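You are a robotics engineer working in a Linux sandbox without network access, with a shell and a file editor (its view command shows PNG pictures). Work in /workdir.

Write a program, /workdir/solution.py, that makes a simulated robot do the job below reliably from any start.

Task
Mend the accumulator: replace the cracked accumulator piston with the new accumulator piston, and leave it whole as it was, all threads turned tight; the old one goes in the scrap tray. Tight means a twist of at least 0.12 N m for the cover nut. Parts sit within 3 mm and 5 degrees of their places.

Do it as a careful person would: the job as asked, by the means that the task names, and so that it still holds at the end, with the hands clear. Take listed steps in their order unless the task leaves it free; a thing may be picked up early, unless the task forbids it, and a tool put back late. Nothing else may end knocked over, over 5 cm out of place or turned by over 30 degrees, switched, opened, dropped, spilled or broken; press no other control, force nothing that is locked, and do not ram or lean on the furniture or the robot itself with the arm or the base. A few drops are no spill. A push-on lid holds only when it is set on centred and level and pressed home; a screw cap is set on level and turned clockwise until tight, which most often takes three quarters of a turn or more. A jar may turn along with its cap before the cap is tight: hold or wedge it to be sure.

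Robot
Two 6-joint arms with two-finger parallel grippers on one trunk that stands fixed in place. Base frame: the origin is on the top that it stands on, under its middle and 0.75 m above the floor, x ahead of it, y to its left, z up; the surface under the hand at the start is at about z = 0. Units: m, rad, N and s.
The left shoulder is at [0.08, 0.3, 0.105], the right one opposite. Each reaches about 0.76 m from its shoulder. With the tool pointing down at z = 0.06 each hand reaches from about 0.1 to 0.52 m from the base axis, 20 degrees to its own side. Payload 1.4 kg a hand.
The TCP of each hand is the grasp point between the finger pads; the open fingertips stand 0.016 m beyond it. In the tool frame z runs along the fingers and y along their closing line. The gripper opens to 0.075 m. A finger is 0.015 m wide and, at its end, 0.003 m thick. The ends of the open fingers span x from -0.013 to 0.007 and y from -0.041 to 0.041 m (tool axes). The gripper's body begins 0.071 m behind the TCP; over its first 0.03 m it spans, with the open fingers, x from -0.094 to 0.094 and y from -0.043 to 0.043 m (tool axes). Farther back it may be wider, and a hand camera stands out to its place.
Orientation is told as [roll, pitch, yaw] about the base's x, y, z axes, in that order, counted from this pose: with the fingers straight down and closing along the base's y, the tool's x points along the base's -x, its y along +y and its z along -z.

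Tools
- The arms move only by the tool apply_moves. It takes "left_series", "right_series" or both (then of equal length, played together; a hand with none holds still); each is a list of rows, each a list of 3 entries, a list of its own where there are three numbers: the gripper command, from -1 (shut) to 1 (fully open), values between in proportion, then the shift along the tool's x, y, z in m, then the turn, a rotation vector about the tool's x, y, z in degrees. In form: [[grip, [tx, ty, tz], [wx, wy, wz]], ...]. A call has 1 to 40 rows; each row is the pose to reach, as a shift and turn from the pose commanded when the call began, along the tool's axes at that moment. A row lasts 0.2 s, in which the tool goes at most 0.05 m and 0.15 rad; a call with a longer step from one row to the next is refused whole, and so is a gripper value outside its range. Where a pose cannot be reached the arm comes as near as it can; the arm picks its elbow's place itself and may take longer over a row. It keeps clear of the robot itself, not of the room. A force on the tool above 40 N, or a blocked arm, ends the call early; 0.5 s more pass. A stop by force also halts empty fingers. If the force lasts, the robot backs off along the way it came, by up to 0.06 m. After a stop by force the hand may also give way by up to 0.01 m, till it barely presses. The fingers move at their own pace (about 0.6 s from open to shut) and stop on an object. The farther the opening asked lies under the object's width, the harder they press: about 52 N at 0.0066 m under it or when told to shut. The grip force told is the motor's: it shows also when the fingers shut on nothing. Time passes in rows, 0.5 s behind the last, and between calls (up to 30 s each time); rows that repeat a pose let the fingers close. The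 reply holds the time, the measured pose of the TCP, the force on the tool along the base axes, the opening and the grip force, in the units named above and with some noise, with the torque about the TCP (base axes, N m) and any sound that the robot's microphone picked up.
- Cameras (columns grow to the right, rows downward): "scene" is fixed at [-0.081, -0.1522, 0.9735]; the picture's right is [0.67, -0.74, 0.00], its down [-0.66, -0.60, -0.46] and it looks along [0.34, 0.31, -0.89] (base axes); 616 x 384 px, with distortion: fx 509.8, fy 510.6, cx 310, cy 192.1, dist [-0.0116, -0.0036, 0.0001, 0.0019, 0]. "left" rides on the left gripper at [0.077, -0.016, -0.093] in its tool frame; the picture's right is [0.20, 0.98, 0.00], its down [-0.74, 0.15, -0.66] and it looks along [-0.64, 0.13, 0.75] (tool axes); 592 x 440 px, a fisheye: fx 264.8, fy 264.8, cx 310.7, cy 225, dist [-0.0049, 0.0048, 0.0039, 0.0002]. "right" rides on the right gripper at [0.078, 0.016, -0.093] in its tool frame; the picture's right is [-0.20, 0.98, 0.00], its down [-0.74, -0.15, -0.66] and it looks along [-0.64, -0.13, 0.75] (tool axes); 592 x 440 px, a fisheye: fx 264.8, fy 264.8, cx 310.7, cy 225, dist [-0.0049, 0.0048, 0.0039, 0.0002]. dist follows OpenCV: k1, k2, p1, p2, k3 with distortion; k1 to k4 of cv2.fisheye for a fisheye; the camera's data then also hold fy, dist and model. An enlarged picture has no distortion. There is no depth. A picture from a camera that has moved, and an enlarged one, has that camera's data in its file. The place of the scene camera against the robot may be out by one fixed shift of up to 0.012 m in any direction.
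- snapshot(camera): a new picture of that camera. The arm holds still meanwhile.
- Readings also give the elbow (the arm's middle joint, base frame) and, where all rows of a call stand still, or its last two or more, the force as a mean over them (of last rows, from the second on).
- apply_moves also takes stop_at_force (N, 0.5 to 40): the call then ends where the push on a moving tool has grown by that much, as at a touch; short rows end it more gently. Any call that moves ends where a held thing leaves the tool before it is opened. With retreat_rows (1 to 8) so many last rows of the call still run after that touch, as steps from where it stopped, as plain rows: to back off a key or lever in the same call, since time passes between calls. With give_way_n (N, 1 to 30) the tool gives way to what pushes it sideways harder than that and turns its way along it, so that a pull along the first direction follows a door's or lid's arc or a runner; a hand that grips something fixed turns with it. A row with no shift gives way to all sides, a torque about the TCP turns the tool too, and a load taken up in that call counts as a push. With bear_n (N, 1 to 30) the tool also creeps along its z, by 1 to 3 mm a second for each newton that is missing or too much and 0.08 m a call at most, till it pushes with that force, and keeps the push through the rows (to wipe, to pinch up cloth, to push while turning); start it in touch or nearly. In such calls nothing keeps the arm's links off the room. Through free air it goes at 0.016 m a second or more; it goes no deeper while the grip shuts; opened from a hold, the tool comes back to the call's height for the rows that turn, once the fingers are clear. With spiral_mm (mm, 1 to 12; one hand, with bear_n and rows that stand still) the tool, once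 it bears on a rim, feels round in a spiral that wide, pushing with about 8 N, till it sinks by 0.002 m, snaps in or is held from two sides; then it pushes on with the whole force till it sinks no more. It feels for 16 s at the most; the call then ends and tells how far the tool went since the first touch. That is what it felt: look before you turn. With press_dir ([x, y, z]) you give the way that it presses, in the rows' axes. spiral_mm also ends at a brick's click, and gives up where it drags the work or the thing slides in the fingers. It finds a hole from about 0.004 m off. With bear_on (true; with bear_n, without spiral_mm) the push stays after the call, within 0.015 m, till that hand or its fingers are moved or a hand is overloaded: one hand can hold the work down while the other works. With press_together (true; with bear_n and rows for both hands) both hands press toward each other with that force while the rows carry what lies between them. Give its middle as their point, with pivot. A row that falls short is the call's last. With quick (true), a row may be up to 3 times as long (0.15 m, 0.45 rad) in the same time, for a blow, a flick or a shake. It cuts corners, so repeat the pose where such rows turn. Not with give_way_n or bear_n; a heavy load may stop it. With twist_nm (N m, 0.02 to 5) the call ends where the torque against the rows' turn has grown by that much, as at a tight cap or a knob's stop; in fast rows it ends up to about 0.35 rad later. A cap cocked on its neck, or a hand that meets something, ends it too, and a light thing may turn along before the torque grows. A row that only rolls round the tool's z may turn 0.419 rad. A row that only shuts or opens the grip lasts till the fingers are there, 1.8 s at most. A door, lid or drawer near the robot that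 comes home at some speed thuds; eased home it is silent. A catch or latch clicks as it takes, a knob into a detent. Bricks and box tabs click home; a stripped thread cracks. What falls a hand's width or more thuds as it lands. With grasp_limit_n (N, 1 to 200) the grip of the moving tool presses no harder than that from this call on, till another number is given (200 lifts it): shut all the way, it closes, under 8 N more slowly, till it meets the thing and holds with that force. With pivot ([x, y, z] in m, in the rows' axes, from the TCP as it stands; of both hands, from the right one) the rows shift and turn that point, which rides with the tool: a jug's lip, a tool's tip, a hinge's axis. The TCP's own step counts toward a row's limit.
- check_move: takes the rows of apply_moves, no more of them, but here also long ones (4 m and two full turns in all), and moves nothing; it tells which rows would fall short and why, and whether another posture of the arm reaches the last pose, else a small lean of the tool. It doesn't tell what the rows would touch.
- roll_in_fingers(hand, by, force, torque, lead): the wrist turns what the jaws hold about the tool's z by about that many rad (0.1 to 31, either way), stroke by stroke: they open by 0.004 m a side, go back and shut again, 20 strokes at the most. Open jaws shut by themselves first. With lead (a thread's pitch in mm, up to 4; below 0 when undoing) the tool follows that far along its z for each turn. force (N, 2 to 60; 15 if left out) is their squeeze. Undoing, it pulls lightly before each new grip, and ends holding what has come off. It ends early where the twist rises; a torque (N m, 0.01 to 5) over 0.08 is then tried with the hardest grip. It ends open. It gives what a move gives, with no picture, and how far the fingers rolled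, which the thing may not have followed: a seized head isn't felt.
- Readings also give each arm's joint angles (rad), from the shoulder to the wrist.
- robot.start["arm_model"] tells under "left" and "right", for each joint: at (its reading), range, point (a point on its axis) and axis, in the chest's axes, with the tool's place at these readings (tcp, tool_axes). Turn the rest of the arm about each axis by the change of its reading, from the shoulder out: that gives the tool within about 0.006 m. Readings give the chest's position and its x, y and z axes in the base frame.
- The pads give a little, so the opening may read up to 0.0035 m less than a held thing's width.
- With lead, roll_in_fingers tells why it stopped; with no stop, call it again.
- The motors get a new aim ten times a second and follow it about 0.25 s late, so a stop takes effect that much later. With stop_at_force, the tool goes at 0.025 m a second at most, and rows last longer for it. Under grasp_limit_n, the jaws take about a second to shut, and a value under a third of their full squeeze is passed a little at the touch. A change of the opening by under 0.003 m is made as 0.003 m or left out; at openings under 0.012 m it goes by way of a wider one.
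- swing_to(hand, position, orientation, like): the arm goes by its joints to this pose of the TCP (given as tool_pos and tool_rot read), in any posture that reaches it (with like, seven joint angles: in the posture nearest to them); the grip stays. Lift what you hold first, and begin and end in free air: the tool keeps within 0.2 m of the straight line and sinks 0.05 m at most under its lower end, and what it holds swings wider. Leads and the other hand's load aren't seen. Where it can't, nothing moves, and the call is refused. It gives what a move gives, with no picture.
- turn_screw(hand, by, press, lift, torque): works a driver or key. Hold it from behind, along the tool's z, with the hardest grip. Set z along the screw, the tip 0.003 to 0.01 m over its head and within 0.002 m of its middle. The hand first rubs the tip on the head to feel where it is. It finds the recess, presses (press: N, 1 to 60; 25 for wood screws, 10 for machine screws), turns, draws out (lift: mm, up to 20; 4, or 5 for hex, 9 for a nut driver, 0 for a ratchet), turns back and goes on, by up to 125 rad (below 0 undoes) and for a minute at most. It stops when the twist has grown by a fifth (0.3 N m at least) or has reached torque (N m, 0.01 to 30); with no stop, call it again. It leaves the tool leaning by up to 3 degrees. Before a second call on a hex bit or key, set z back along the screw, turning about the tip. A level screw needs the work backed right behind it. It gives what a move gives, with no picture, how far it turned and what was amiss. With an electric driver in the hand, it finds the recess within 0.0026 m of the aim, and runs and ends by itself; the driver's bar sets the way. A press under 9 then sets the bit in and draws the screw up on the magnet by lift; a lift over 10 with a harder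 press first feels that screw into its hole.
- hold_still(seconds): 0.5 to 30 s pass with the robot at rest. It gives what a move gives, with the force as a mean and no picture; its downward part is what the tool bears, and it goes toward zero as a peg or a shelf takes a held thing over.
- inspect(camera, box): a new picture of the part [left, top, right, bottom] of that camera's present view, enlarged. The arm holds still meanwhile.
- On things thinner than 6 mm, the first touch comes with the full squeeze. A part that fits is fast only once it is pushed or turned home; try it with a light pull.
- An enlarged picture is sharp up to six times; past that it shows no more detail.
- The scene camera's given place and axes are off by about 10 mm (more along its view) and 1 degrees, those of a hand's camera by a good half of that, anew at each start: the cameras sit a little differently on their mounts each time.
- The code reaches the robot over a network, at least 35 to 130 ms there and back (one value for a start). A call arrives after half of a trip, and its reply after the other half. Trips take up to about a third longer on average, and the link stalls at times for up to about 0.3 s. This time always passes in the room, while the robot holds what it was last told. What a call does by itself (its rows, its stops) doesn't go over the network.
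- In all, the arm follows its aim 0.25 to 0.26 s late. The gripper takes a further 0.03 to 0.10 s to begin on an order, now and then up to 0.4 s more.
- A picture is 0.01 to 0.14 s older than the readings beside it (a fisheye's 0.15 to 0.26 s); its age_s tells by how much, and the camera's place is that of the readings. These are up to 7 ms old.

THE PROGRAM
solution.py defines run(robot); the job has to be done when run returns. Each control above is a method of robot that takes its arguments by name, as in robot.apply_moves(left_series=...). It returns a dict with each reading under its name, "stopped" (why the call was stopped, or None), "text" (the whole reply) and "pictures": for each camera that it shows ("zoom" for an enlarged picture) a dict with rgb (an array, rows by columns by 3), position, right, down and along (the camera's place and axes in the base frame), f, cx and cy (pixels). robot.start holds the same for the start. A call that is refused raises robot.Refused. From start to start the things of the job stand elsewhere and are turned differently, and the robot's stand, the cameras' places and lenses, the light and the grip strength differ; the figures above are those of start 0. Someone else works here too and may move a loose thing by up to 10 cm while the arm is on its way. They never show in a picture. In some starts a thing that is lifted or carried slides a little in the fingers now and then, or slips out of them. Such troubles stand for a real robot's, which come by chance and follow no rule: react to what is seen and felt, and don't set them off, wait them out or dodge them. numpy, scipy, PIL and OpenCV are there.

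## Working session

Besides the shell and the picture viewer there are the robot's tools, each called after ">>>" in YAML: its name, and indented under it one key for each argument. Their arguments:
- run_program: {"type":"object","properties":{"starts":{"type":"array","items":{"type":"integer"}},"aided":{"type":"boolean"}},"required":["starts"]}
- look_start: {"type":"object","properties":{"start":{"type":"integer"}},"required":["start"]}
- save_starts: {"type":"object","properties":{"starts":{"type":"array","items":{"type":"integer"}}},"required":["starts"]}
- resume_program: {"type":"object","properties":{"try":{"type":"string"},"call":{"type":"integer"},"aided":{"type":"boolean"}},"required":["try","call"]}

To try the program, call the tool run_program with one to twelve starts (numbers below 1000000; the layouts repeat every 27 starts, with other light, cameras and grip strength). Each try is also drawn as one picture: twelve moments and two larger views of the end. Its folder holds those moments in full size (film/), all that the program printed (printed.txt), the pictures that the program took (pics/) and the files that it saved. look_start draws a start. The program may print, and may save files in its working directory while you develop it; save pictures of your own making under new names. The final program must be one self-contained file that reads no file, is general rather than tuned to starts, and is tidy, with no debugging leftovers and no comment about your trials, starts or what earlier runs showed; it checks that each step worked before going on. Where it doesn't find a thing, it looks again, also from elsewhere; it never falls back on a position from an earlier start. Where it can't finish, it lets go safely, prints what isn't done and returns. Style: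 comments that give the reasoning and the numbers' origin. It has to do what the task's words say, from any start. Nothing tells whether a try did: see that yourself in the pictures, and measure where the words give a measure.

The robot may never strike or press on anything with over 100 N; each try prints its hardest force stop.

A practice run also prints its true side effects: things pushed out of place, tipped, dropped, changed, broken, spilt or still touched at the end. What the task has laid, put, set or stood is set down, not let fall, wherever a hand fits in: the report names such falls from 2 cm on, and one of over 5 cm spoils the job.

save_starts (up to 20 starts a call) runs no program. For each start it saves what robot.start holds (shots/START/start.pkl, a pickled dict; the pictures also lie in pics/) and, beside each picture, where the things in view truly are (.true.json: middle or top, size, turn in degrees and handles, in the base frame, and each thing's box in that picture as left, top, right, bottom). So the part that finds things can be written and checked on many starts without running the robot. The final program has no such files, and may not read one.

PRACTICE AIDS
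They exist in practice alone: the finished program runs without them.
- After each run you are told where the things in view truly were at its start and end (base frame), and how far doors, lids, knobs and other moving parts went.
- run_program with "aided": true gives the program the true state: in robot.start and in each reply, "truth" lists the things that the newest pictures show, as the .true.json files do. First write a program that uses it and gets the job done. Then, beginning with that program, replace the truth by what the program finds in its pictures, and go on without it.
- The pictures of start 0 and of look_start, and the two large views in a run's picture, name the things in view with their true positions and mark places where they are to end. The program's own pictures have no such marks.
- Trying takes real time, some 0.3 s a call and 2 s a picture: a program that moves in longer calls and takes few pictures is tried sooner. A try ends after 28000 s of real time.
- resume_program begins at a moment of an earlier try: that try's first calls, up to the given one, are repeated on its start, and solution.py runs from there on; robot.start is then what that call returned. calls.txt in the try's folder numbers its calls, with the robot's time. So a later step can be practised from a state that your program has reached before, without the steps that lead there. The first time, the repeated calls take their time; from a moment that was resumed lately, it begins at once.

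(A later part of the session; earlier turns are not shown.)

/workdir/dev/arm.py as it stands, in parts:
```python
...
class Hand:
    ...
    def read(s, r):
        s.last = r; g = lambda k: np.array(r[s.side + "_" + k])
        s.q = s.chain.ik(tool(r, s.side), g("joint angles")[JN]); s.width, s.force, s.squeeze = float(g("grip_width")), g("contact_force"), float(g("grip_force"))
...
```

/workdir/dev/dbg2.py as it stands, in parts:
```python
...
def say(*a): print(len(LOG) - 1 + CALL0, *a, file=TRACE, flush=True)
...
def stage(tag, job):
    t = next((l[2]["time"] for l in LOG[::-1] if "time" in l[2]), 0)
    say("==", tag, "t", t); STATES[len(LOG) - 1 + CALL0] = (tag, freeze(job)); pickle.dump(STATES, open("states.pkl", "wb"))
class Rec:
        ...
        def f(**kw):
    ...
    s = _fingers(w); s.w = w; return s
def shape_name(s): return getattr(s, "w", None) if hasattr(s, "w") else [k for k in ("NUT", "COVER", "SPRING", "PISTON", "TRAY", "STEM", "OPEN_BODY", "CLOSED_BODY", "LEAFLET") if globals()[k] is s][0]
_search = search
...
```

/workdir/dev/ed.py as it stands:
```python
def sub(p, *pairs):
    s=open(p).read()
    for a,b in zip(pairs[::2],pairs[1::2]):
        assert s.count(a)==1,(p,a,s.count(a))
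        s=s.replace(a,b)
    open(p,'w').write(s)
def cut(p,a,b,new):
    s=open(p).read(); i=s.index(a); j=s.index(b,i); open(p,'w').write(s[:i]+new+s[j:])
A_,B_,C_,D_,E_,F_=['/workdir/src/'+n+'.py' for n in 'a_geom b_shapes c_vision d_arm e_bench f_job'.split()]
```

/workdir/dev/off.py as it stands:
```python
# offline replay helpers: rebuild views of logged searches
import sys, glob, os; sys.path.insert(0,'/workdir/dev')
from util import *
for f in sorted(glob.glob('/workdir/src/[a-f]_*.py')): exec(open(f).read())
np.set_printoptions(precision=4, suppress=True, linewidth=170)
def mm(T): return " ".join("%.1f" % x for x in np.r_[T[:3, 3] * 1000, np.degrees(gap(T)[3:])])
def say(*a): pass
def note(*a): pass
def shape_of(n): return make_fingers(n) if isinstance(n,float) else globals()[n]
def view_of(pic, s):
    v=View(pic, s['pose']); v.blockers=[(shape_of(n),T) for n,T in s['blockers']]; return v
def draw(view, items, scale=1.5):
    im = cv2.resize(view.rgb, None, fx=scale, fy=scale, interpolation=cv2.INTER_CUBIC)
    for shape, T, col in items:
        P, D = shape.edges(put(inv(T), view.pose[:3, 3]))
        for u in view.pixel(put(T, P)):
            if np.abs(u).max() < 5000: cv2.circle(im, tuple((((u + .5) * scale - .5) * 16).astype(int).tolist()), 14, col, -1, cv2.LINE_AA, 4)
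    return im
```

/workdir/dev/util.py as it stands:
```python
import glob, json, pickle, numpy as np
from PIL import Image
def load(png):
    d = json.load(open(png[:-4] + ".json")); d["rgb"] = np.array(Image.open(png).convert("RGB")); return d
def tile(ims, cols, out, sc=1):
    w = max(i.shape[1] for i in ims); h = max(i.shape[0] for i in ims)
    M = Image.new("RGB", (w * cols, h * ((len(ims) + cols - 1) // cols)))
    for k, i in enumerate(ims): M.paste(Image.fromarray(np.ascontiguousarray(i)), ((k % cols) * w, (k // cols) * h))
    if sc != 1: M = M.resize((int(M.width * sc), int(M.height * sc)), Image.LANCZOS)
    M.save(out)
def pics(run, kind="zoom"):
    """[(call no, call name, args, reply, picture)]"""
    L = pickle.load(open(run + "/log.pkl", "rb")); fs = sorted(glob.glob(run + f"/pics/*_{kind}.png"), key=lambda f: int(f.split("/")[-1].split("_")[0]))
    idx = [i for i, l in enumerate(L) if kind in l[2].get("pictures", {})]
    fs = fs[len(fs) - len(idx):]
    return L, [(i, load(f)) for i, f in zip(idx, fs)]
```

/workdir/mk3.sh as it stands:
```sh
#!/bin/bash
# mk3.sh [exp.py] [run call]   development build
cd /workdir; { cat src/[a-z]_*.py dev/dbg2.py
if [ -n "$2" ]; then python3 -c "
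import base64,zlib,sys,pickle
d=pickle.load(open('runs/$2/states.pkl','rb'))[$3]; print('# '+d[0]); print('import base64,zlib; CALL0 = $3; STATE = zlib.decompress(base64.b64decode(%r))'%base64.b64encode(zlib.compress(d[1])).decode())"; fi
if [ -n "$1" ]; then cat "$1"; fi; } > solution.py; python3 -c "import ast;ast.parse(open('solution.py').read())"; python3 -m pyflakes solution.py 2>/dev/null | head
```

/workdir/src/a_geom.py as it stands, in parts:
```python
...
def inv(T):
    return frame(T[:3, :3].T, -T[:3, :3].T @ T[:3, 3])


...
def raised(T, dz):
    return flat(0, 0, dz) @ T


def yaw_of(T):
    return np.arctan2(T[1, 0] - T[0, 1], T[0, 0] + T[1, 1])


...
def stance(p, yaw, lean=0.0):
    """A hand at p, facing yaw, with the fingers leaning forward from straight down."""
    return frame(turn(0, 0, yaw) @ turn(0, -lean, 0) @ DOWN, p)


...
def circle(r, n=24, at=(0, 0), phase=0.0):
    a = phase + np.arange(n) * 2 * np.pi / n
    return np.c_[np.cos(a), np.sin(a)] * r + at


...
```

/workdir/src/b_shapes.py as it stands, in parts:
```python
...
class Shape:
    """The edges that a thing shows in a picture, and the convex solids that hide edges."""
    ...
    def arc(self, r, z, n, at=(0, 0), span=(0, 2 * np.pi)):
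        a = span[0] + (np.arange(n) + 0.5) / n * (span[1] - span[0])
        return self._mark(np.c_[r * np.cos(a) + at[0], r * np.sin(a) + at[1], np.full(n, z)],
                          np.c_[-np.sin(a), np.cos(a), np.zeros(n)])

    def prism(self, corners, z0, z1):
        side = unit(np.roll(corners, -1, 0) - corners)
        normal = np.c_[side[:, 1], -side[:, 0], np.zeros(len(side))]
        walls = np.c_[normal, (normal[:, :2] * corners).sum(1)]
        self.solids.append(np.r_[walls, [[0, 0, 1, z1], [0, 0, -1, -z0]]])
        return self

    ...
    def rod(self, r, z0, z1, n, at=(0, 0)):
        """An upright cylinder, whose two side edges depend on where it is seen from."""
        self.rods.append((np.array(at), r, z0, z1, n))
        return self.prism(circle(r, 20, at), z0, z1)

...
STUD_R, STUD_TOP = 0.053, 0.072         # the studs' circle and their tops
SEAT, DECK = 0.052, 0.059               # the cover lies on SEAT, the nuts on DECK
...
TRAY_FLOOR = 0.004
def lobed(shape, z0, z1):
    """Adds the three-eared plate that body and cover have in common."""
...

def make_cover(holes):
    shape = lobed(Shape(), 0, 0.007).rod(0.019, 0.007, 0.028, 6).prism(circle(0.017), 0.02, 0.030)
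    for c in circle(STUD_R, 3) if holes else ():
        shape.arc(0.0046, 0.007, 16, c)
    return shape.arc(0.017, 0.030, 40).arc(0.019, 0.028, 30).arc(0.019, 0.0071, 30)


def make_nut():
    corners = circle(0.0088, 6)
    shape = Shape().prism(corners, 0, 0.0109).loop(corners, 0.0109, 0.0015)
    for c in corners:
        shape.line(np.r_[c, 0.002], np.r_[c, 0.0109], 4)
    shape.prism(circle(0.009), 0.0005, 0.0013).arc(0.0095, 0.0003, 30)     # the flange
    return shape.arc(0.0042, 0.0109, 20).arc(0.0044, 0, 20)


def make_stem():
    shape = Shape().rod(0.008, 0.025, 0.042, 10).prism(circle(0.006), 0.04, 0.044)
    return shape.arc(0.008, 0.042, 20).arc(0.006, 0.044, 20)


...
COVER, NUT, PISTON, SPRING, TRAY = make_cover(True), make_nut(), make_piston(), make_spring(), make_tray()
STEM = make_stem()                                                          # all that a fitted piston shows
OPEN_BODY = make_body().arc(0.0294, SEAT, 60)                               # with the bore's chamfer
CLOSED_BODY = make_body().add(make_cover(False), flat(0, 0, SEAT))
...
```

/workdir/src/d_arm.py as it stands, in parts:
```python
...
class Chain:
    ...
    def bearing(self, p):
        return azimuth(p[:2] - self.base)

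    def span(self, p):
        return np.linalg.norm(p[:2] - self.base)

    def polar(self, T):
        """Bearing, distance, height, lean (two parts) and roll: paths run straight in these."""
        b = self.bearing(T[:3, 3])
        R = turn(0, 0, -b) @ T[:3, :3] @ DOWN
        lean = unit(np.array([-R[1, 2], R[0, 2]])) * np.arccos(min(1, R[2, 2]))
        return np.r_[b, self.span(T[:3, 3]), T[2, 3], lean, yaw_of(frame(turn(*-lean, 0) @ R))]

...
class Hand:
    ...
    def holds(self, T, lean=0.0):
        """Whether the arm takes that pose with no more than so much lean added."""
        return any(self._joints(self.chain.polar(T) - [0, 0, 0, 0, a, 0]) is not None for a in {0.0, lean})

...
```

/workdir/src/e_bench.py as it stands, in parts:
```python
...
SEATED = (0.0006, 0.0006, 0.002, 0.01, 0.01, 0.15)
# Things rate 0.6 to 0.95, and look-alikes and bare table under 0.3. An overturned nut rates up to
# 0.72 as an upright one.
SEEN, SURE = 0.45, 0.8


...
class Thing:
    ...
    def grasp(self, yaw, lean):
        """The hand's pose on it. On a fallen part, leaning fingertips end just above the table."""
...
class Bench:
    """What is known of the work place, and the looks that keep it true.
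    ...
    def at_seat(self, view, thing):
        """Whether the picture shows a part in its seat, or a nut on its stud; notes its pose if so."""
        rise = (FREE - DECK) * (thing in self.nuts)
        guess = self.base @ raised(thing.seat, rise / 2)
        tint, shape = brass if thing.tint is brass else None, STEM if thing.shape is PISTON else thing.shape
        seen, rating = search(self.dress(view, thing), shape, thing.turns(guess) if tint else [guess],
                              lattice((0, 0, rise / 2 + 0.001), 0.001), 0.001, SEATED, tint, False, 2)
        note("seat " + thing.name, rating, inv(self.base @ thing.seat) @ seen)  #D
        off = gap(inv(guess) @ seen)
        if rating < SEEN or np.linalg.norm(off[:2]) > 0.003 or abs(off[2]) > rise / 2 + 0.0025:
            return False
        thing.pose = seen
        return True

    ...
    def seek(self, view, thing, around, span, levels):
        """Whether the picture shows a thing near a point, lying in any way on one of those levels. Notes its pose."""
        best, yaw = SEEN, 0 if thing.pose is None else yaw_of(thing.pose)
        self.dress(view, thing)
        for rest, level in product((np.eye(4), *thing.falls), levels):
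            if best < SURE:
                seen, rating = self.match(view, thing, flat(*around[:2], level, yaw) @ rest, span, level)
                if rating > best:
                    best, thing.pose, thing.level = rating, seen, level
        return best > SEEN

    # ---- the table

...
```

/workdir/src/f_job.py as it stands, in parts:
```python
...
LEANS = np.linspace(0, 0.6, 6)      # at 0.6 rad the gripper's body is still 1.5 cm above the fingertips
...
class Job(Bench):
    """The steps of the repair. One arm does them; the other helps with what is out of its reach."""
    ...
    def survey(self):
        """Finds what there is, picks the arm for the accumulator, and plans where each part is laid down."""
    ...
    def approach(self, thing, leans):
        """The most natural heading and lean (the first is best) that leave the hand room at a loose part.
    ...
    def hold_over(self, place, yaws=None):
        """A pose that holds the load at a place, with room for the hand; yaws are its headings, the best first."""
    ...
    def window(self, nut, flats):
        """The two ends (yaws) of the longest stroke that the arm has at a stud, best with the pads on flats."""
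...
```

```bash
cd /workdir; python3 - <<'EOF'
exec(open('/workdir/dev/ed.py').read())
cut(B_, 'def make_cover(holes):', 'def make_nut', '''def make_boss():
    shape = Shape().rod(0.019, 0.007, 0.028, 6).prism(circle(0.017), 0.02, 0.030)
    return shape.arc(0.017, 0.030, 40).arc(0.019, 0.028, 30).arc(0.019, 0.0071, 30)


def make_cover(holes):
    shape = lobed(make_boss(), 0, 0.007)
    for c in circle(STUD_R, 3) if holes else ():
        shape.arc(0.0046, 0.007, 16, c)
    return shape


''')
sub(B_, '''STEM = make_stem()                                                          # all that a fitted piston shows
''','''STEM, BOSS = make_stem(), make_boss()                                       # what tells a fitted piston or cover
''')
sub(E_, '''STEM if thing.shape is PISTON else thing.shape''','''{PISTON: STEM, COVER: BOSS}.get(thing.shape, thing.shape)''',
'''# Things rate 0.6 to 0.95, and look-alikes and bare table under 0.3. An overturned nut rates up to
# 0.72 as an upright one.
SEEN, SURE = 0.45, 0.8
''','''# Things rate 0.55 to 0.95. Look-alikes rate under 0.3 on the table, and up to 0.65 among the
# accumulator's many edges; an overturned nut rates up to 0.72 as an upright one.
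SEEN, PERCHED, SURE = 0.45, 0.7, 0.8
''',
'''        best, yaw = SEEN, 0 if thing.pose is None else yaw_of(thing.pose)
''','''        best = least = PERCHED if any(levels) else SEEN
        yaw = 0 if thing.pose is None else yaw_of(thing.pose)
''','''        return best > SEEN

''','''        return best > least

''')
sub('/workdir/dev/dbg2.py','"STEM", "OPEN_BODY"','"STEM", "BOSS", "OPEN_BODY"')
EOF
cat > dev/t6.py <<'EOF'
exec(open('/workdir/dev/off.py').read())
class R: start=pickle.load(open('/workdir/shots/1/start.pkl','rb'))
for run in sorted(glob.glob('runs/025_*')):
    L,P=pics(run); out=[]
    for i,p in P:
        S=L[i][2].get('searches',[])
        if len(S)==2 and S[0]['shape'] in('OPEN_BODY','CLOSED_BODY') and S[1]['sigma']==SEATED and S[1]['shape']!='NUT':
            b=Bench(R); b.base=S[0]['poses'][0]; v=view_of(p,S[1]); b.dress=lambda view,*but: view
            note=lambda tag,r,T: out.append('%s %.2f z%.1f(%.1f)'%(S[1]['shape'][:3],r,T[2,3]*1000,(S[1]['T'][2,3]-SEAT)*1000) if S[1]['shape']=='COVER' else '%.2f'%r)
            b.at_seat(v,b.cover)
    print(run,out,flush=True)
EOF
python3 dev/t6.py
```

```text
runs/025_start1 ['COV 0.78 z-0.1(-0.1)', '0.21', '0.17', '0.07', '0.15', 'COV 0.76 z-0.8(-0.3)']
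runs/025_start11 []
runs/025_start12 ['COV 0.71 z-0.2(0.1)', '0.26', '0.16', '0.15', '0.19']
runs/025_start13 ['COV 0.77 z-0.2(-0.0)', '0.22', '0.14', '0.11', '0.24', 'COV 0.80 z-0.3(-0.1)']
runs/025_start15 ['COV 0.74 z-0.2(-0.1)', '0.24', '0.14', '0.08', '0.18', 'COV 0.74 z0.1(0.1)']
runs/025_start18 ['COV 0.75 z-0.1(0.0)', '0.20', '0.09', '0.07', '0.17', 'COV 0.75 z-0.6(-0.1)']
runs/025_start2 ['COV 0.70 z-0.1(-0.0)', '0.20', '0.12', '0.07', '0.17', 'COV 0.74 z-0.1(0.1)']
runs/025_start3 ['COV 0.77 z-0.1(-0.0)', '0.25', '0.22', '0.18', '0.27', 'COV 0.77 z-0.5(-0.2)']
runs/025_start4 ['COV 0.79 z-0.0(-0.0)', '0.24', '0.18', '0.11', '0.21', 'COV 0.77 z-0.6(-0.1)']
runs/025_start6 ['COV 0.76 z-0.3(-0.0)', '0.25', '0.13', '0.07', '0.18', 'COV 0.78 z-0.6(-0.4)']
runs/025_start7 ['COV 0.75 z-0.2(-0.0)', '0.22', '0.19', '0.14', '0.17', 'COV 0.75 z-0.1(-0.0)']
runs/025_start8 ['COV 0.80 z-0.2(0.1)', '0.32', '0.14']
```

```bash
cd /workdir; cat > dev/x_survey.py <<'EOF'
def main(robot):
    job = Job(robot); job.survey(); stage("surveyed", job)
    say("main", job.main.side)
    for nut in job.nuts: job.window(nut, yaw_of(nut.pose))
    try: job.hand.opening = 0.048; job.approach(job.new, LEANS)
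    except Beyond as e: say("BEYOND new", e)
    p = job.tray.centre + (0, 0, job.old.grip + 0.012)
    least = next((a for a in LEANS if job.hand.holds(stance(p, job.hand.chain.bearing(p), a))), 0)
    job.load = job.old; job.held = inv(job.old.grasp(0, least)) @ job.old.pose
    try: T = job.hold_over(raised(job.tray.pose, TRAY_FLOOR)); say("tray lean", least, "span", job.hand.chain.span(p), job.hand.chain.polar(T))
    except Beyond as e: say("BEYOND tray", least, e)
EOF
./mk3.sh dev/x_survey.py
```

```text
(no output)
```

>>> run_program:
  starts: [5,8,9,10,11,12,16,17,19,20,23,25]
  aided: true

```text
start 5: the program ran to its end; ended at 74 s after 62 calls; force stops 0; side effects: none; picture: runs/027_start5/film.png
truly, at the start (base frame, m): new accumulator piston middle [0.213, 0.318, 0.022], turned 35.0 degrees; accumulator cover middle [0.198, 0.18, 0.067], turned -90.0 degrees; cover nut middle [0.238, 0.18, 0.065], turned -90.0 degrees; cover nut middle [0.158, 0.226, 0.065], turned -90.0 degrees; cover nut middle [0.159, 0.134, 0.065], turned -90.0 degrees; scrap tray top [0.27, 0.0, 0.004], turned -90.0 degrees; leaflet middle [0.514, -0.42, 0.133], turned -90.0 degrees; pump cover middle [0.26, -0.25, 0.012], turned -90.0 degrees; leaflet middle [0.456, 0.179, 0.133], turned -90.0 degrees; pump dowel middle [0.305, -0.455, 0.017], turned -90.0 degrees; pump dowel middle [0.305, -0.495, 0.017], turned -90.0 degrees; pump body middle [0.185, -0.42, 0.018], turned -90.0 degrees; outer rotor middle [0.15, -0.275, 0.006], turned -90.0 degrees; pump screw middle [0.305, -0.535, 0.014], turned -90.0 degrees; pump screw middle [0.305, -0.575, 0.014], turned -90.0 degrees; scrap tray middle [0.27, 0.0, 0.014], turned -90.0 degrees
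truly, at the end (base frame, m): new accumulator piston middle [0.213, 0.318, 0.022], turned 35.0 degrees; accumulator cover middle [0.198, 0.18, 0.067], turned -90.0 degrees; cover nut middle [0.238, 0.18, 0.065], turned -90.0 degrees; cover nut middle [0.158, 0.226, 0.065], turned -90.0 degrees; cover nut middle [0.159, 0.134, 0.065], turned -90.0 degrees; scrap tray top [0.27, 0.0, 0.004], turned -90.0 degrees; pump body middle [0.185, -0.42, 0.018], turned -90.0 degrees; pump dowel middle [0.305, -0.455, 0.017], turned -90.0 degrees; pump dowel middle [0.305, -0.495, 0.017], turned -90.0 degrees; leaflet middle [0.456, 0.179, 0.133], turned -90.0 degrees; pump screw middle [0.305, -0.535, 0.014], turned -90.0 degrees; outer rotor middle [0.15, -0.275, 0.006], turned -90.0 degrees; pump cover middle [0.26, -0.25, 0.012], turned -90.0 degrees; pump screw middle [0.305, -0.575, 0.014], turned -90.0 degrees; leaflet middle [0.514, -0.42, 0.133], turned -90.0 degrees; cross screwdriver middle [0.19, -0.645, 0.015], turned -110.0 degrees

start 8: the program ran to its end; ended at 67 s after 35 calls; force stops 0; side effects: none; picture: runs/027_start8/film.png
truly, at the start (base frame, m): new accumulator piston middle [0.087, 0.147, 0.022], turned -133.0 degrees; accumulator cover middle [0.198, 0.03, 0.067], turned -90.0 degrees; cover nut middle [0.238, 0.03, 0.065], turned -90.0 degrees; cover nut middle [0.158, 0.076, 0.065], turned -90.0 degrees; cover nut middle [0.159, -0.016, 0.065], turned -90.0 degrees; scrap tray top [0.103, -0.141, 0.004], turned 11.0 degrees; leaflet middle [0.43, 0.149, 0.133], turned -99.0 degrees; pump cover middle [0.26, -0.4, 0.012], turned -90.0 degrees; inner rotor middle [0.315, 0.55, 0.028], turned -92.0 degrees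; leaflet middle [0.514, -0.57, 0.133], turned -90.0 degrees; outer rotor middle [0.15, -0.425, 0.006], turned -90.0 degrees; pump dowel middle [0.305, -0.605, 0.017], turned -90.0 degrees; scrap tray middle [0.103, -0.141, 0.014], turned 11.0 degrees; pump body middle [0.185, -0.57, 0.018], turned -90.0 degrees; pump dowel middle [0.305, -0.645, 0.017], turned -90.0 degrees; pump screw middle [0.305, -0.685, 0.014], turned -90.0 degrees
truly, at the end (base frame, m): new accumulator piston middle [0.087, 0.147, 0.022], turned -133.0 degrees; accumulator cover middle [0.198, 0.03, 0.067], turned -90.0 degrees; cover nut middle [0.238, 0.03, 0.065], turned -90.0 degrees; cover nut middle [0.158, 0.076, 0.065], turned -90.0 degrees; cover nut middle [0.159, -0.016, 0.065], turned -90.0 degrees; scrap tray top [0.103, -0.141, 0.004], turned 11.0 degrees; pump cover middle [0.26, -0.4, 0.012], turned -90.0 degrees; outer rotor middle [0.15, -0.425, 0.006], turned -90.0 degrees; inner rotor middle [0.315, 0.55, 0.028], turned -92.0 degrees; leaflet middle [0.43, 0.149, 0.133], turned -99.0 degrees; pump body middle [0.185, -0.57, 0.018], turned -90.0 degrees; leaflet middle [0.514, -0.57, 0.133], turned -90.0 degrees; scrap tray middle [0.103, -0.141, 0.014], turned 11.0 degrees; cross screwdriver middle [0.19, -0.795, 0.015], turned -110.0 degrees

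start 9: the program ran to its end; ended at 66 s after 31 calls; force stops 0; side effects: none; picture: runs/027_start9/film.png
truly, at the start (base frame, m): new accumulator piston middle [0.149, -0.16, 0.022], turned -38.0 degrees; accumulator cover middle [0.197, -0.013, 0.067], turned -135.0 degrees; cover nut middle [0.225, -0.041, 0.065], turned -135.0 degrees; cover nut middle [0.201, 0.048, 0.065], turned -135.0 degrees; cover nut middle [0.136, -0.017, 0.065], turned -135.0 degrees; scrap tray top [0.322, -0.06, 0.004], turned 164.0 degrees; leaflet middle [0.426, -0.238, 0.133], turned -135.0 degrees; inner rotor middle [0.647, 0.272, 0.028], turned -137.0 degrees; scrap tray middle [0.322, -0.06, 0.014], turned 164.0 degrees
truly, at the end (base frame, m): new accumulator piston middle [0.149, -0.16, 0.022], turned -38.0 degrees; accumulator cover middle [0.197, -0.013, 0.067], turned -135.0 degrees; cover nut middle [0.225, -0.041, 0.065], turned -135.0 degrees; cover nut middle [0.201, 0.048, 0.065], turned -135.0 degrees; cover nut middle [0.136, -0.017, 0.065], turned -135.0 degrees; scrap tray top [0.322, -0.06, 0.004], turned 164.0 degrees; scrap tray middle [0.322, -0.06, 0.014], turned 164.0 degrees; leaflet middle [0.426, -0.238, 0.133], turned -135.0 degrees; inner rotor middle [0.647, 0.272, 0.028], turned -137.0 degrees; leaflet middle [-0.004, -0.66, 0.133], turned -135.0 degrees; pump cover middle [-0.064, -0.361, 0.012], turned -135.0 degrees

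start 10: the program ran to its end; ended at 71 s after 31 calls; force stops 0; side effects: none; picture: runs/027_start10/film.png
truly, at the start (base frame, m): new accumulator piston middle [0.195, 0.111, 0.022], turned 32.0 degrees; accumulator cover middle [0.298, -0.02, 0.067], turned -90.0 degrees; cover nut middle [0.338, -0.02, 0.065], turned -90.0 degrees; cover nut middle [0.258, 0.026, 0.065], turned -90.0 degrees; cover nut middle [0.259, -0.066, 0.065], turned -90.0 degrees; scrap tray top [0.412, 0.027, 0.004], turned 164.0 degrees; pump cover middle [0.36, -0.45, 0.012], turned -90.0 degrees; inner rotor middle [0.415, 0.5, 0.028], turned -92.0 degrees; outer rotor middle [0.25, -0.475, 0.006], turned -90.0 degrees; scrap tray middle [0.412, 0.027, 0.014], turned 164.0 degrees; leaflet middle [0.616, -0.044, 0.133], turned -89.0 degrees; pump body middle [0.285, -0.62, 0.018], turned -90.0 degrees; pump dowel middle [0.405, -0.655, 0.017], turned -90.0 degrees; leaflet middle [0.614, -0.62, 0.133], turned -90.0 degrees; pump dowel middle [0.405, -0.695, 0.017], turned -90.0 degrees
truly, at the end (base frame, m): new accumulator piston middle [0.195, 0.111, 0.022], turned 32.0 degrees; accumulator cover middle [0.298, -0.02, 0.067], turned -90.0 degrees; cover nut middle [0.338, -0.02, 0.065], turned -90.0 degrees; cover nut middle [0.258, 0.026, 0.065], turned -90.0 degrees; cover nut middle [0.259, -0.066, 0.065], turned -90.0 degrees; scrap tray top [0.412, 0.027, 0.004], turned 164.0 degrees; pump cover middle [0.36, -0.45, 0.012], turned -90.0 degrees; inner rotor middle [0.415, 0.5, 0.028], turned -92.0 degrees; scrap tray middle [0.412, 0.027, 0.014], turned 164.0 degrees; outer rotor middle [0.25, -0.475, 0.006], turned -90.0 degrees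; leaflet middle [0.616, -0.044, 0.133], turned -89.0 degrees; pump body middle [0.285, -0.62, 0.018], turned -90.0 degrees

start 11: the program ran to its end; ended at 69 s after 33 calls; force stops 0; side effects: none; picture: runs/027_start11/film.png
truly, at the start (base frame, m): new accumulator piston middle [0.108, 0.1, 0.022], turned -155.0 degrees; accumulator cover middle [0.248, 0.08, 0.067], turned -90.0 degrees; cover nut middle [0.288, 0.08, 0.065], turned -90.0 degrees; cover nut middle [0.208, 0.126, 0.065], turned -90.0 degrees; cover nut middle [0.209, 0.034, 0.065], turned -90.0 degrees; scrap tray top [0.179, -0.069, 0.004], turned 64.0 degrees; pump cover middle [0.31, -0.35, 0.012], turned -90.0 degrees; outer rotor middle [0.2, -0.375, 0.006], turned -90.0 degrees; leaflet middle [0.488, 0.11, 0.133], turned -80.0 degrees; leaflet middle [0.564, -0.52, 0.133], turned -90.0 degrees; pump dowel middle [0.355, -0.555, 0.017], turned -90.0 degrees; pump body middle [0.235, -0.52, 0.018], turned -90.0 degrees; pump dowel middle [0.355, -0.595, 0.017], turned -90.0 degrees; inner rotor middle [0.365, 0.6, 0.028], turned -92.0 degrees; scrap tray middle [0.179, -0.069, 0.014], turned 64.0 degrees; pump screw middle [0.355, -0.635, 0.014], turned -90.0 degrees
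truly, at the end (base frame, m): new accumulator piston middle [0.108, 0.1, 0.022], turned -155.0 degrees; accumulator cover middle [0.248, 0.08, 0.067], turned -90.0 degrees; cover nut middle [0.288, 0.08, 0.065], turned -90.0 degrees; cover nut middle [0.208, 0.126, 0.065], turned -90.0 degrees; cover nut middle [0.209, 0.034, 0.065], turned -90.0 degrees; scrap tray top [0.179, -0.069, 0.004], turned 64.0 degrees; outer rotor middle [0.2, -0.375, 0.006], turned -90.0 degrees; pump cover middle [0.31, -0.35, 0.012], turned -90.0 degrees; pump body middle [0.235, -0.52, 0.018], turned -90.0 degrees; inner rotor middle [0.365, 0.6, 0.028], turned -92.0 degrees; pump dowel middle [0.355, -0.555, 0.017], turned -90.0 degrees; pump dowel middle [0.355, -0.595, 0.017], turned -90.0 degrees; leaflet middle [0.488, 0.11, 0.133], turned -80.0 degrees; leaflet middle [0.564, -0.52, 0.133], turned -90.0 degrees; scrap tray middle [0.179, -0.069, 0.014], turned 64.0 degrees; cross screwdriver middle [0.24, -0.745, 0.015], turned -110.0 degrees

start 12: the program ran to its end; ended at 67 s after 30 calls; force stops 0; side effects: none; picture: runs/027_start12/film.png
truly, at the start (base frame, m): new accumulator piston middle [0.262, -0.144, 0.022], turned -20.0 degrees; accumulator cover middle [0.298, 0.03, 0.067], turned -90.0 degrees; cover nut middle [0.338, 0.03, 0.065], turned -90.0 degrees; cover nut middle [0.258, 0.076, 0.065], turned -90.0 degrees; cover nut middle [0.259, -0.016, 0.065], turned -90.0 degrees; scrap tray top [0.414, 0.074, 0.004], turned 72.0 degrees; pump cover middle [0.36, -0.4, 0.012], turned -90.0 degrees; outer rotor middle [0.25, -0.425, 0.006], turned -90.0 degrees; scrap tray middle [0.414, 0.074, 0.014], turned 72.0 degrees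; inner rotor middle [0.415, 0.55, 0.028], turned -92.0 degrees; pump body middle [0.285, -0.57, 0.018], turned -90.0 degrees; pump dowel middle [0.405, -0.605, 0.017], turned -90.0 degrees; leaflet middle [0.614, -0.57, 0.133], turned -90.0 degrees; leaflet middle [0.608, -0.012, 0.133], turned -91.0 degrees; pump dowel middle [0.405, -0.645, 0.017], turned -90.0 degrees; pump screw middle [0.405, -0.685, 0.014], turned -90.0 degrees
truly, at the end (base frame, m): new accumulator piston middle [0.262, -0.144, 0.022], turned -20.0 degrees; accumulator cover middle [0.298, 0.03, 0.067], turned -90.0 degrees; cover nut middle [0.338, 0.03, 0.065], turned -90.0 degrees; cover nut middle [0.258, 0.076, 0.065], turned -90.0 degrees; cover nut middle [0.259, -0.016, 0.065], turned -90.0 degrees; scrap tray top [0.414, 0.074, 0.004], turned 72.0 degrees; outer rotor middle [0.25, -0.425, 0.006], turned -90.0 degrees; scrap tray middle [0.414, 0.074, 0.014], turned 72.0 degrees; pump cover middle [0.36, -0.4, 0.012], turned -90.0 degrees; pump body middle [0.285, -0.57, 0.018], turned -90.0 degrees; pump dowel middle [0.405, -0.605, 0.017], turned -90.0 degrees; inner rotor middle [0.415, 0.55, 0.028], turned -92.0 degrees; pump dowel middle [0.405, -0.645, 0.017], turned -90.0 degrees; leaflet middle [0.608, -0.012, 0.133], turned -91.0 degrees; leaflet middle [0.614, -0.57, 0.133], turned -90.0 degrees; cross screwdriver middle [0.29, -0.795, 0.015], turned -110.0 degrees

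start 16: the program ran to its end; ended at 72 s after 33 calls; force stops 0; side effects: none; picture: runs/027_start16/film.png
truly, at the start (base frame, m): new accumulator piston middle [0.194, 0.072, 0.022], turned -153.0 degrees; accumulator cover middle [0.248, 0.18, 0.067], turned -90.0 degrees; cover nut middle [0.288, 0.18, 0.065], turned -90.0 degrees; cover nut middle [0.208, 0.226, 0.065], turned -90.0 degrees; cover nut middle [0.209, 0.134, 0.065], turned -90.0 degrees; scrap tray top [0.366, 0.223, 0.004], turned -70.0 degrees; scrap tray middle [0.366, 0.223, 0.014], turned -70.0 degrees; pump cover middle [0.31, -0.25, 0.012], turned -90.0 degrees; leaflet middle [0.562, 0.242, 0.133], turned -91.0 degrees; pump dowel middle [0.355, -0.455, 0.017], turned -90.0 degrees; leaflet middle [0.564, -0.42, 0.133], turned -90.0 degrees; outer rotor middle [0.2, -0.275, 0.006], turned -90.0 degrees; pump dowel middle [0.355, -0.495, 0.017], turned -90.0 degrees; pump body middle [0.235, -0.42, 0.018], turned -90.0 degrees; pump screw middle [0.355, -0.535, 0.014], turned -90.0 degrees; pump screw middle [0.355, -0.575, 0.014], turned -90.0 degrees
truly, at the end (base frame, m): new accumulator piston middle [0.194, 0.072, 0.022], turned -153.0 degrees; accumulator cover middle [0.248, 0.18, 0.067], turned -90.0 degrees; cover nut middle [0.288, 0.18, 0.065], turned -90.0 degrees; cover nut middle [0.208, 0.226, 0.065], turned -90.0 degrees; cover nut middle [0.209, 0.134, 0.065], turned -90.0 degrees; scrap tray top [0.366, 0.223, 0.004], turned -70.0 degrees; pump body middle [0.235, -0.42, 0.018], turned -90.0 degrees; scrap tray middle [0.366, 0.223, 0.014], turned -70.0 degrees; outer rotor middle [0.2, -0.275, 0.006], turned -90.0 degrees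; pump dowel middle [0.355, -0.455, 0.017], turned -90.0 degrees; leaflet middle [0.562, 0.242, 0.133], turned -91.0 degrees; pump dowel middle [0.355, -0.495, 0.017], turned -90.0 degrees; pump cover middle [0.31, -0.25, 0.012], turned -90.0 degrees; pump screw middle [0.355, -0.535, 0.014], turned -90.0 degrees; pump screw middle [0.355, -0.575, 0.014], turned -90.0 degrees; cross screwdriver middle [0.24, -0.645, 0.015], turned -110.0 degrees

start 17: the program ran to its end; ended at 66 s after 30 calls; force stops 0; side effects: none; picture: runs/027_start17/film.png
truly, at the start (base frame, m): new accumulator piston middle [0.14, 0.104, 0.022], turned -107.0 degrees; accumulator cover middle [0.298, 0.18, 0.067], turned -90.0 degrees; cover nut middle [0.338, 0.18, 0.065], turned -90.0 degrees; cover nut middle [0.258, 0.226, 0.065], turned -90.0 degrees; cover nut middle [0.259, 0.134, 0.065], turned -90.0 degrees; scrap tray top [0.37, 0.0, 0.004], turned -90.0 degrees; pump cover middle [0.36, -0.25, 0.012], turned -90.0 degrees; outer rotor middle [0.25, -0.275, 0.006], turned -90.0 degrees; pump dowel middle [0.405, -0.455, 0.017], turned -90.0 degrees; pump body middle [0.285, -0.42, 0.018], turned -90.0 degrees; pump dowel middle [0.405, -0.495, 0.017], turned -90.0 degrees; leaflet middle [0.614, -0.42, 0.133], turned -90.0 degrees; pump screw middle [0.405, -0.535, 0.014], turned -90.0 degrees; leaflet middle [0.601, 0.116, 0.133], turned -88.0 degrees; pump screw middle [0.405, -0.575, 0.014], turned -90.0 degrees; scrap tray middle [0.37, 0.0, 0.014], turned -90.0 degrees
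truly, at the end (base frame, m): new accumulator piston middle [0.14, 0.104, 0.022], turned -107.0 degrees; accumulator cover middle [0.298, 0.18, 0.067], turned -90.0 degrees; cover nut middle [0.338, 0.18, 0.065], turned -90.0 degrees; cover nut middle [0.258, 0.226, 0.065], turned -90.0 degrees; cover nut middle [0.259, 0.134, 0.065], turned -90.0 degrees; scrap tray top [0.37, 0.0, 0.004], turned -90.0 degrees; pump body middle [0.285, -0.42, 0.018], turned -90.0 degrees; outer rotor middle [0.25, -0.275, 0.006], turned -90.0 degrees; pump dowel middle [0.405, -0.455, 0.017], turned -90.0 degrees; pump dowel middle [0.405, -0.495, 0.017], turned -90.0 degrees; pump cover middle [0.36, -0.25, 0.012], turned -90.0 degrees; cross screwdriver middle [0.29, -0.645, 0.015], turned -110.0 degrees; inner rotor middle [0.415, 0.7, 0.028], turned -92.0 degrees; leaflet middle [0.601, 0.116, 0.133], turned -88.0 degrees; scrap tray middle [0.37, 0.0, 0.014], turned -90.0 degrees; leaflet middle [0.614, -0.42, 0.133], turned -90.0 degrees

start 19: the program ran to its end; ended at 70 s after 28 calls; force stops 0; side effects: none; picture: runs/027_start19/film.png
truly, at the start (base frame, m): new accumulator piston middle [0.114, -0.047, 0.022], turned -13.0 degrees; accumulator cover middle [0.248, -0.02, 0.067], turned -90.0 degrees; cover nut middle [0.288, -0.02, 0.065], turned -90.0 degrees; cover nut middle [0.208, 0.026, 0.065], turned -90.0 degrees; cover nut middle [0.209, -0.066, 0.065], turned -90.0 degrees; scrap tray top [0.32, -0.2, 0.004], turned -90.0 degrees; scrap tray middle [0.32, -0.2, 0.014], turned -90.0 degrees; pump cover middle [0.31, -0.45, 0.012], turned -90.0 degrees; inner rotor middle [0.365, 0.5, 0.028], turned -92.0 degrees;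 leaflet middle [0.524, 0.036, 0.133], turned -85.0 degrees; outer rotor middle [0.2, -0.475, 0.006], turned -90.0 degrees; leaflet middle [0.564, -0.62, 0.133], turned -90.0 degrees; pump dowel middle [0.355, -0.655, 0.017], turned -90.0 degrees; pump body middle [0.235, -0.62, 0.018], turned -90.0 degrees; pump dowel middle [0.355, -0.695, 0.017], turned -90.0 degrees
truly, at the end (base frame, m): new accumulator piston middle [0.114, -0.047, 0.022], turned -13.0 degrees; accumulator cover middle [0.248, -0.02, 0.067], turned -90.0 degrees; cover nut middle [0.288, -0.02, 0.065], turned -90.0 degrees; cover nut middle [0.208, 0.026, 0.065], turned -90.0 degrees; cover nut middle [0.209, -0.066, 0.065], turned -90.0 degrees; scrap tray top [0.32, -0.2, 0.004], turned -90.0 degrees; pump cover middle [0.31, -0.45, 0.012], turned -90.0 degrees; outer rotor middle [0.2, -0.475, 0.006], turned -90.0 degrees; scrap tray middle [0.32, -0.2, 0.014], turned -90.0 degrees; inner rotor middle [0.365, 0.5, 0.028], turned -92.0 degrees; pump body middle [0.235, -0.62, 0.018], turned -90.0 degrees; pump dowel middle [0.355, -0.655, 0.017], turned -90.0 degrees; leaflet middle [0.564, -0.62, 0.133], turned -90.0 degrees; pump dowel middle [0.355, -0.695, 0.017], turned -90.0 degrees; pump screw middle [0.355, -0.735, 0.014], turned -90.0 degrees; pump screw middle [0.355, -0.775, 0.014], turned -90.0 degrees
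Traceback (most recent call last):
  File "solution.py", line 1805, in run
    main(Rec(robot))
    ~~~~^^^^^^^^^^^^
  File "solution.py", line 1812, in main
    job = Job(robot); job.survey(); stage("surveyed", job)
                      ~~~~~~~~~~^^
  File "solution.py", line 1276, in survey
    self.scout(self.nuts + [self.cover, self.spring], 0.035)
    ~~~~~~~~~~^^^^^^^^^^^^^^^^^^^^^^^^^^^^^^^^^^^^^^^^^^^^^^
  File "solution.py", line 1288, in scout
    raise Stuck("there is no room to lay a part down")
<run_path>.Stuck: there is no room to lay a part down

start 20: the program ran to its end; ended at 65 s after 30 calls; force stops 0; side effects: none; picture: runs/027_start20/film.png
truly, at the start (base frame, m): new accumulator piston middle [0.213, -0.033, 0.022], turned -52.0 degrees; accumulator cover middle [0.298, 0.18, 0.067], turned -90.0 degrees; cover nut middle [0.338, 0.18, 0.065], turned -90.0 degrees; cover nut middle [0.258, 0.226, 0.065], turned -90.0 degrees; cover nut middle [0.259, 0.134, 0.065], turned -90.0 degrees; scrap tray top [0.418, 0.163, 0.004], turned -23.0 degrees; pump cover middle [0.36, -0.25, 0.012], turned -90.0 degrees; scrap tray middle [0.418, 0.163, 0.014], turned -23.0 degrees; outer rotor middle [0.25, -0.275, 0.006], turned -90.0 degrees; pump dowel middle [0.405, -0.455, 0.017], turned -90.0 degrees; pump body middle [0.285, -0.42, 0.018], turned -90.0 degrees; pump dowel middle [0.405, -0.495, 0.017], turned -90.0 degrees; leaflet middle [0.614, 0.18, 0.133], turned -90.0 degrees; leaflet middle [0.614, -0.42, 0.133], turned -90.0 degrees; pump screw middle [0.405, -0.535, 0.014], turned -90.0 degrees; pump screw middle [0.405, -0.575, 0.014], turned -90.0 degrees
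truly, at the end (base frame, m): new accumulator piston middle [0.213, -0.033, 0.022], turned -52.0 degrees; accumulator cover middle [0.298, 0.18, 0.067], turned -90.0 degrees; cover nut middle [0.338, 0.18, 0.065], turned -90.0 degrees; cover nut middle [0.258, 0.226, 0.065], turned -90.0 degrees; cover nut middle [0.259, 0.134, 0.065], turned -90.0 degrees; scrap tray top [0.418, 0.163, 0.004], turned -23.0 degrees; pump body middle [0.285, -0.42, 0.018], turned -90.0 degrees; outer rotor middle [0.25, -0.275, 0.006], turned -90.0 degrees; scrap tray middle [0.418, 0.163, 0.014], turned -23.0 degrees; pump dowel middle [0.405, -0.455, 0.017], turned -90.0 degrees; pump dowel middle [0.405, -0.495, 0.017], turned -90.0 degrees; pump cover middle [0.36, -0.25, 0.012], turned -90.0 degrees; cross screwdriver middle [0.29, -0.645, 0.015], turned -110.0 degrees; leaflet middle [0.614, 0.18, 0.133], turned -90.0 degrees; inner rotor middle [0.415, 0.7, 0.028], turned -92.0 degrees; leaflet middle [0.614, -0.42, 0.133], turned -90.0 degrees

start 23: the program ran to its end; ended at 72 s after 33 calls; force stops 0; side effects: none; picture: runs/027_start23/film.png
truly, at the start (base frame, m): new accumulator piston middle [0.242, 0.173, 0.022], turned -153.0 degrees; accumulator cover middle [0.298, 0.08, 0.067], turned -90.0 degrees; cover nut middle [0.338, 0.08, 0.065], turned -90.0 degrees; cover nut middle [0.258, 0.126, 0.065], turned -90.0 degrees; cover nut middle [0.259, 0.034, 0.065], turned -90.0 degrees; scrap tray top [0.219, -0.146, 0.004], turned 20.0 degrees; pump cover middle [0.36, -0.35, 0.012], turned -90.0 degrees; outer rotor middle [0.25, -0.375, 0.006], turned -90.0 degrees; leaflet middle [0.528, 0.08, 0.133], turned -82.0 degrees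; scrap tray middle [0.219, -0.146, 0.014], turned 20.0 degrees; pump body middle [0.285, -0.52, 0.018], turned -90.0 degrees; pump dowel middle [0.405, -0.555, 0.017], turned -90.0 degrees; leaflet middle [0.614, -0.52, 0.133], turned -90.0 degrees; pump dowel middle [0.405, -0.595, 0.017], turned -90.0 degrees; inner rotor middle [0.415, 0.6, 0.028], turned -92.0 degrees; pump screw middle [0.405, -0.635, 0.014], turned -90.0 degrees
truly, at the end (base frame, m): new accumulator piston middle [0.242, 0.173, 0.022], turned -153.0 degrees; accumulator cover middle [0.298, 0.08, 0.067], turned -90.0 degrees; cover nut middle [0.338, 0.08, 0.065], turned -90.0 degrees; cover nut middle [0.258, 0.126, 0.065], turned -90.0 degrees; cover nut middle [0.259, 0.034, 0.065], turned -90.0 degrees; scrap tray top [0.219, -0.146, 0.004], turned 20.0 degrees; outer rotor middle [0.25, -0.375, 0.006], turned -90.0 degrees; pump body middle [0.285, -0.52, 0.018], turned -90.0 degrees; pump cover middle [0.36, -0.35, 0.012], turned -90.0 degrees; inner rotor middle [0.415, 0.6, 0.028], turned -92.0 degrees; pump dowel middle [0.405, -0.555, 0.017], turned -90.0 degrees; scrap tray middle [0.219, -0.146, 0.014], turned 20.0 degrees; pump dowel middle [0.405, -0.595, 0.017], turned -90.0 degrees; leaflet middle [0.528, 0.08, 0.133], turned -82.0 degrees; cross screwdriver middle [0.29, -0.745, 0.015], turned -110.0 degrees; leaflet middle [0.614, -0.52, 0.133], turned -90.0 degrees

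start 25: the program ran to its end; ended at 67 s after 34 calls; force stops 0; side effects: none; picture: runs/027_start25/film.png
truly, at the start (base frame, m): new accumulator piston middle [0.222, 0.253, 0.022], turned -154.0 degrees; accumulator cover middle [0.198, 0.08, 0.067], turned -90.0 degrees; cover nut middle [0.238, 0.08, 0.065], turned -90.0 degrees; cover nut middle [0.158, 0.126, 0.065], turned -90.0 degrees; cover nut middle [0.159, 0.034, 0.065], turned -90.0 degrees; scrap tray top [0.161, -0.116, 0.004], turned 130.0 degrees; leaflet middle [0.49, 0.185, 0.133], turned -93.0 degrees; pump cover middle [0.26, -0.35, 0.012], turned -90.0 degrees; leaflet middle [0.514, -0.52, 0.133], turned -90.0 degrees; pump dowel middle [0.305, -0.555, 0.017], turned -90.0 degrees; scrap tray middle [0.161, -0.116, 0.014], turned 130.0 degrees; pump body middle [0.185, -0.52, 0.018], turned -90.0 degrees; pump dowel middle [0.305, -0.595, 0.017], turned -90.0 degrees; pump screw middle [0.305, -0.635, 0.014], turned -90.0 degrees; inner rotor middle [0.315, 0.6, 0.028], turned -92.0 degrees; pump screw middle [0.305, -0.675, 0.014], turned -90.0 degrees
truly, at the end (base frame, m): new accumulator piston middle [0.222, 0.253, 0.022], turned -154.0 degrees; accumulator cover middle [0.198, 0.08, 0.067], turned -90.0 degrees; cover nut middle [0.238, 0.08, 0.065], turned -90.0 degrees; cover nut middle [0.158, 0.126, 0.065], turned -90.0 degrees; cover nut middle [0.159, 0.034, 0.065], turned -90.0 degrees; scrap tray top [0.161, -0.116, 0.004], turned 130.0 degrees; pump cover middle [0.26, -0.35, 0.012], turned -90.0 degrees; outer rotor middle [0.15, -0.375, 0.006], turned -90.0 degrees; pump body middle [0.185, -0.52, 0.018], turned -90.0 degrees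; leaflet middle [0.49, 0.185, 0.133], turned -93.0 degrees; pump dowel middle [0.305, -0.555, 0.017], turned -90.0 degrees; inner rotor middle [0.315, 0.6, 0.028], turned -92.0 degrees; pump dowel middle [0.305, -0.595, 0.017], turned -90.0 degrees; pump screw middle [0.305, -0.635, 0.014], turned -90.0 degrees; leaflet middle [0.514, -0.52, 0.133], turned -90.0 degrees; scrap tray middle [0.161, -0.116, 0.014], turned 130.0 degrees
```

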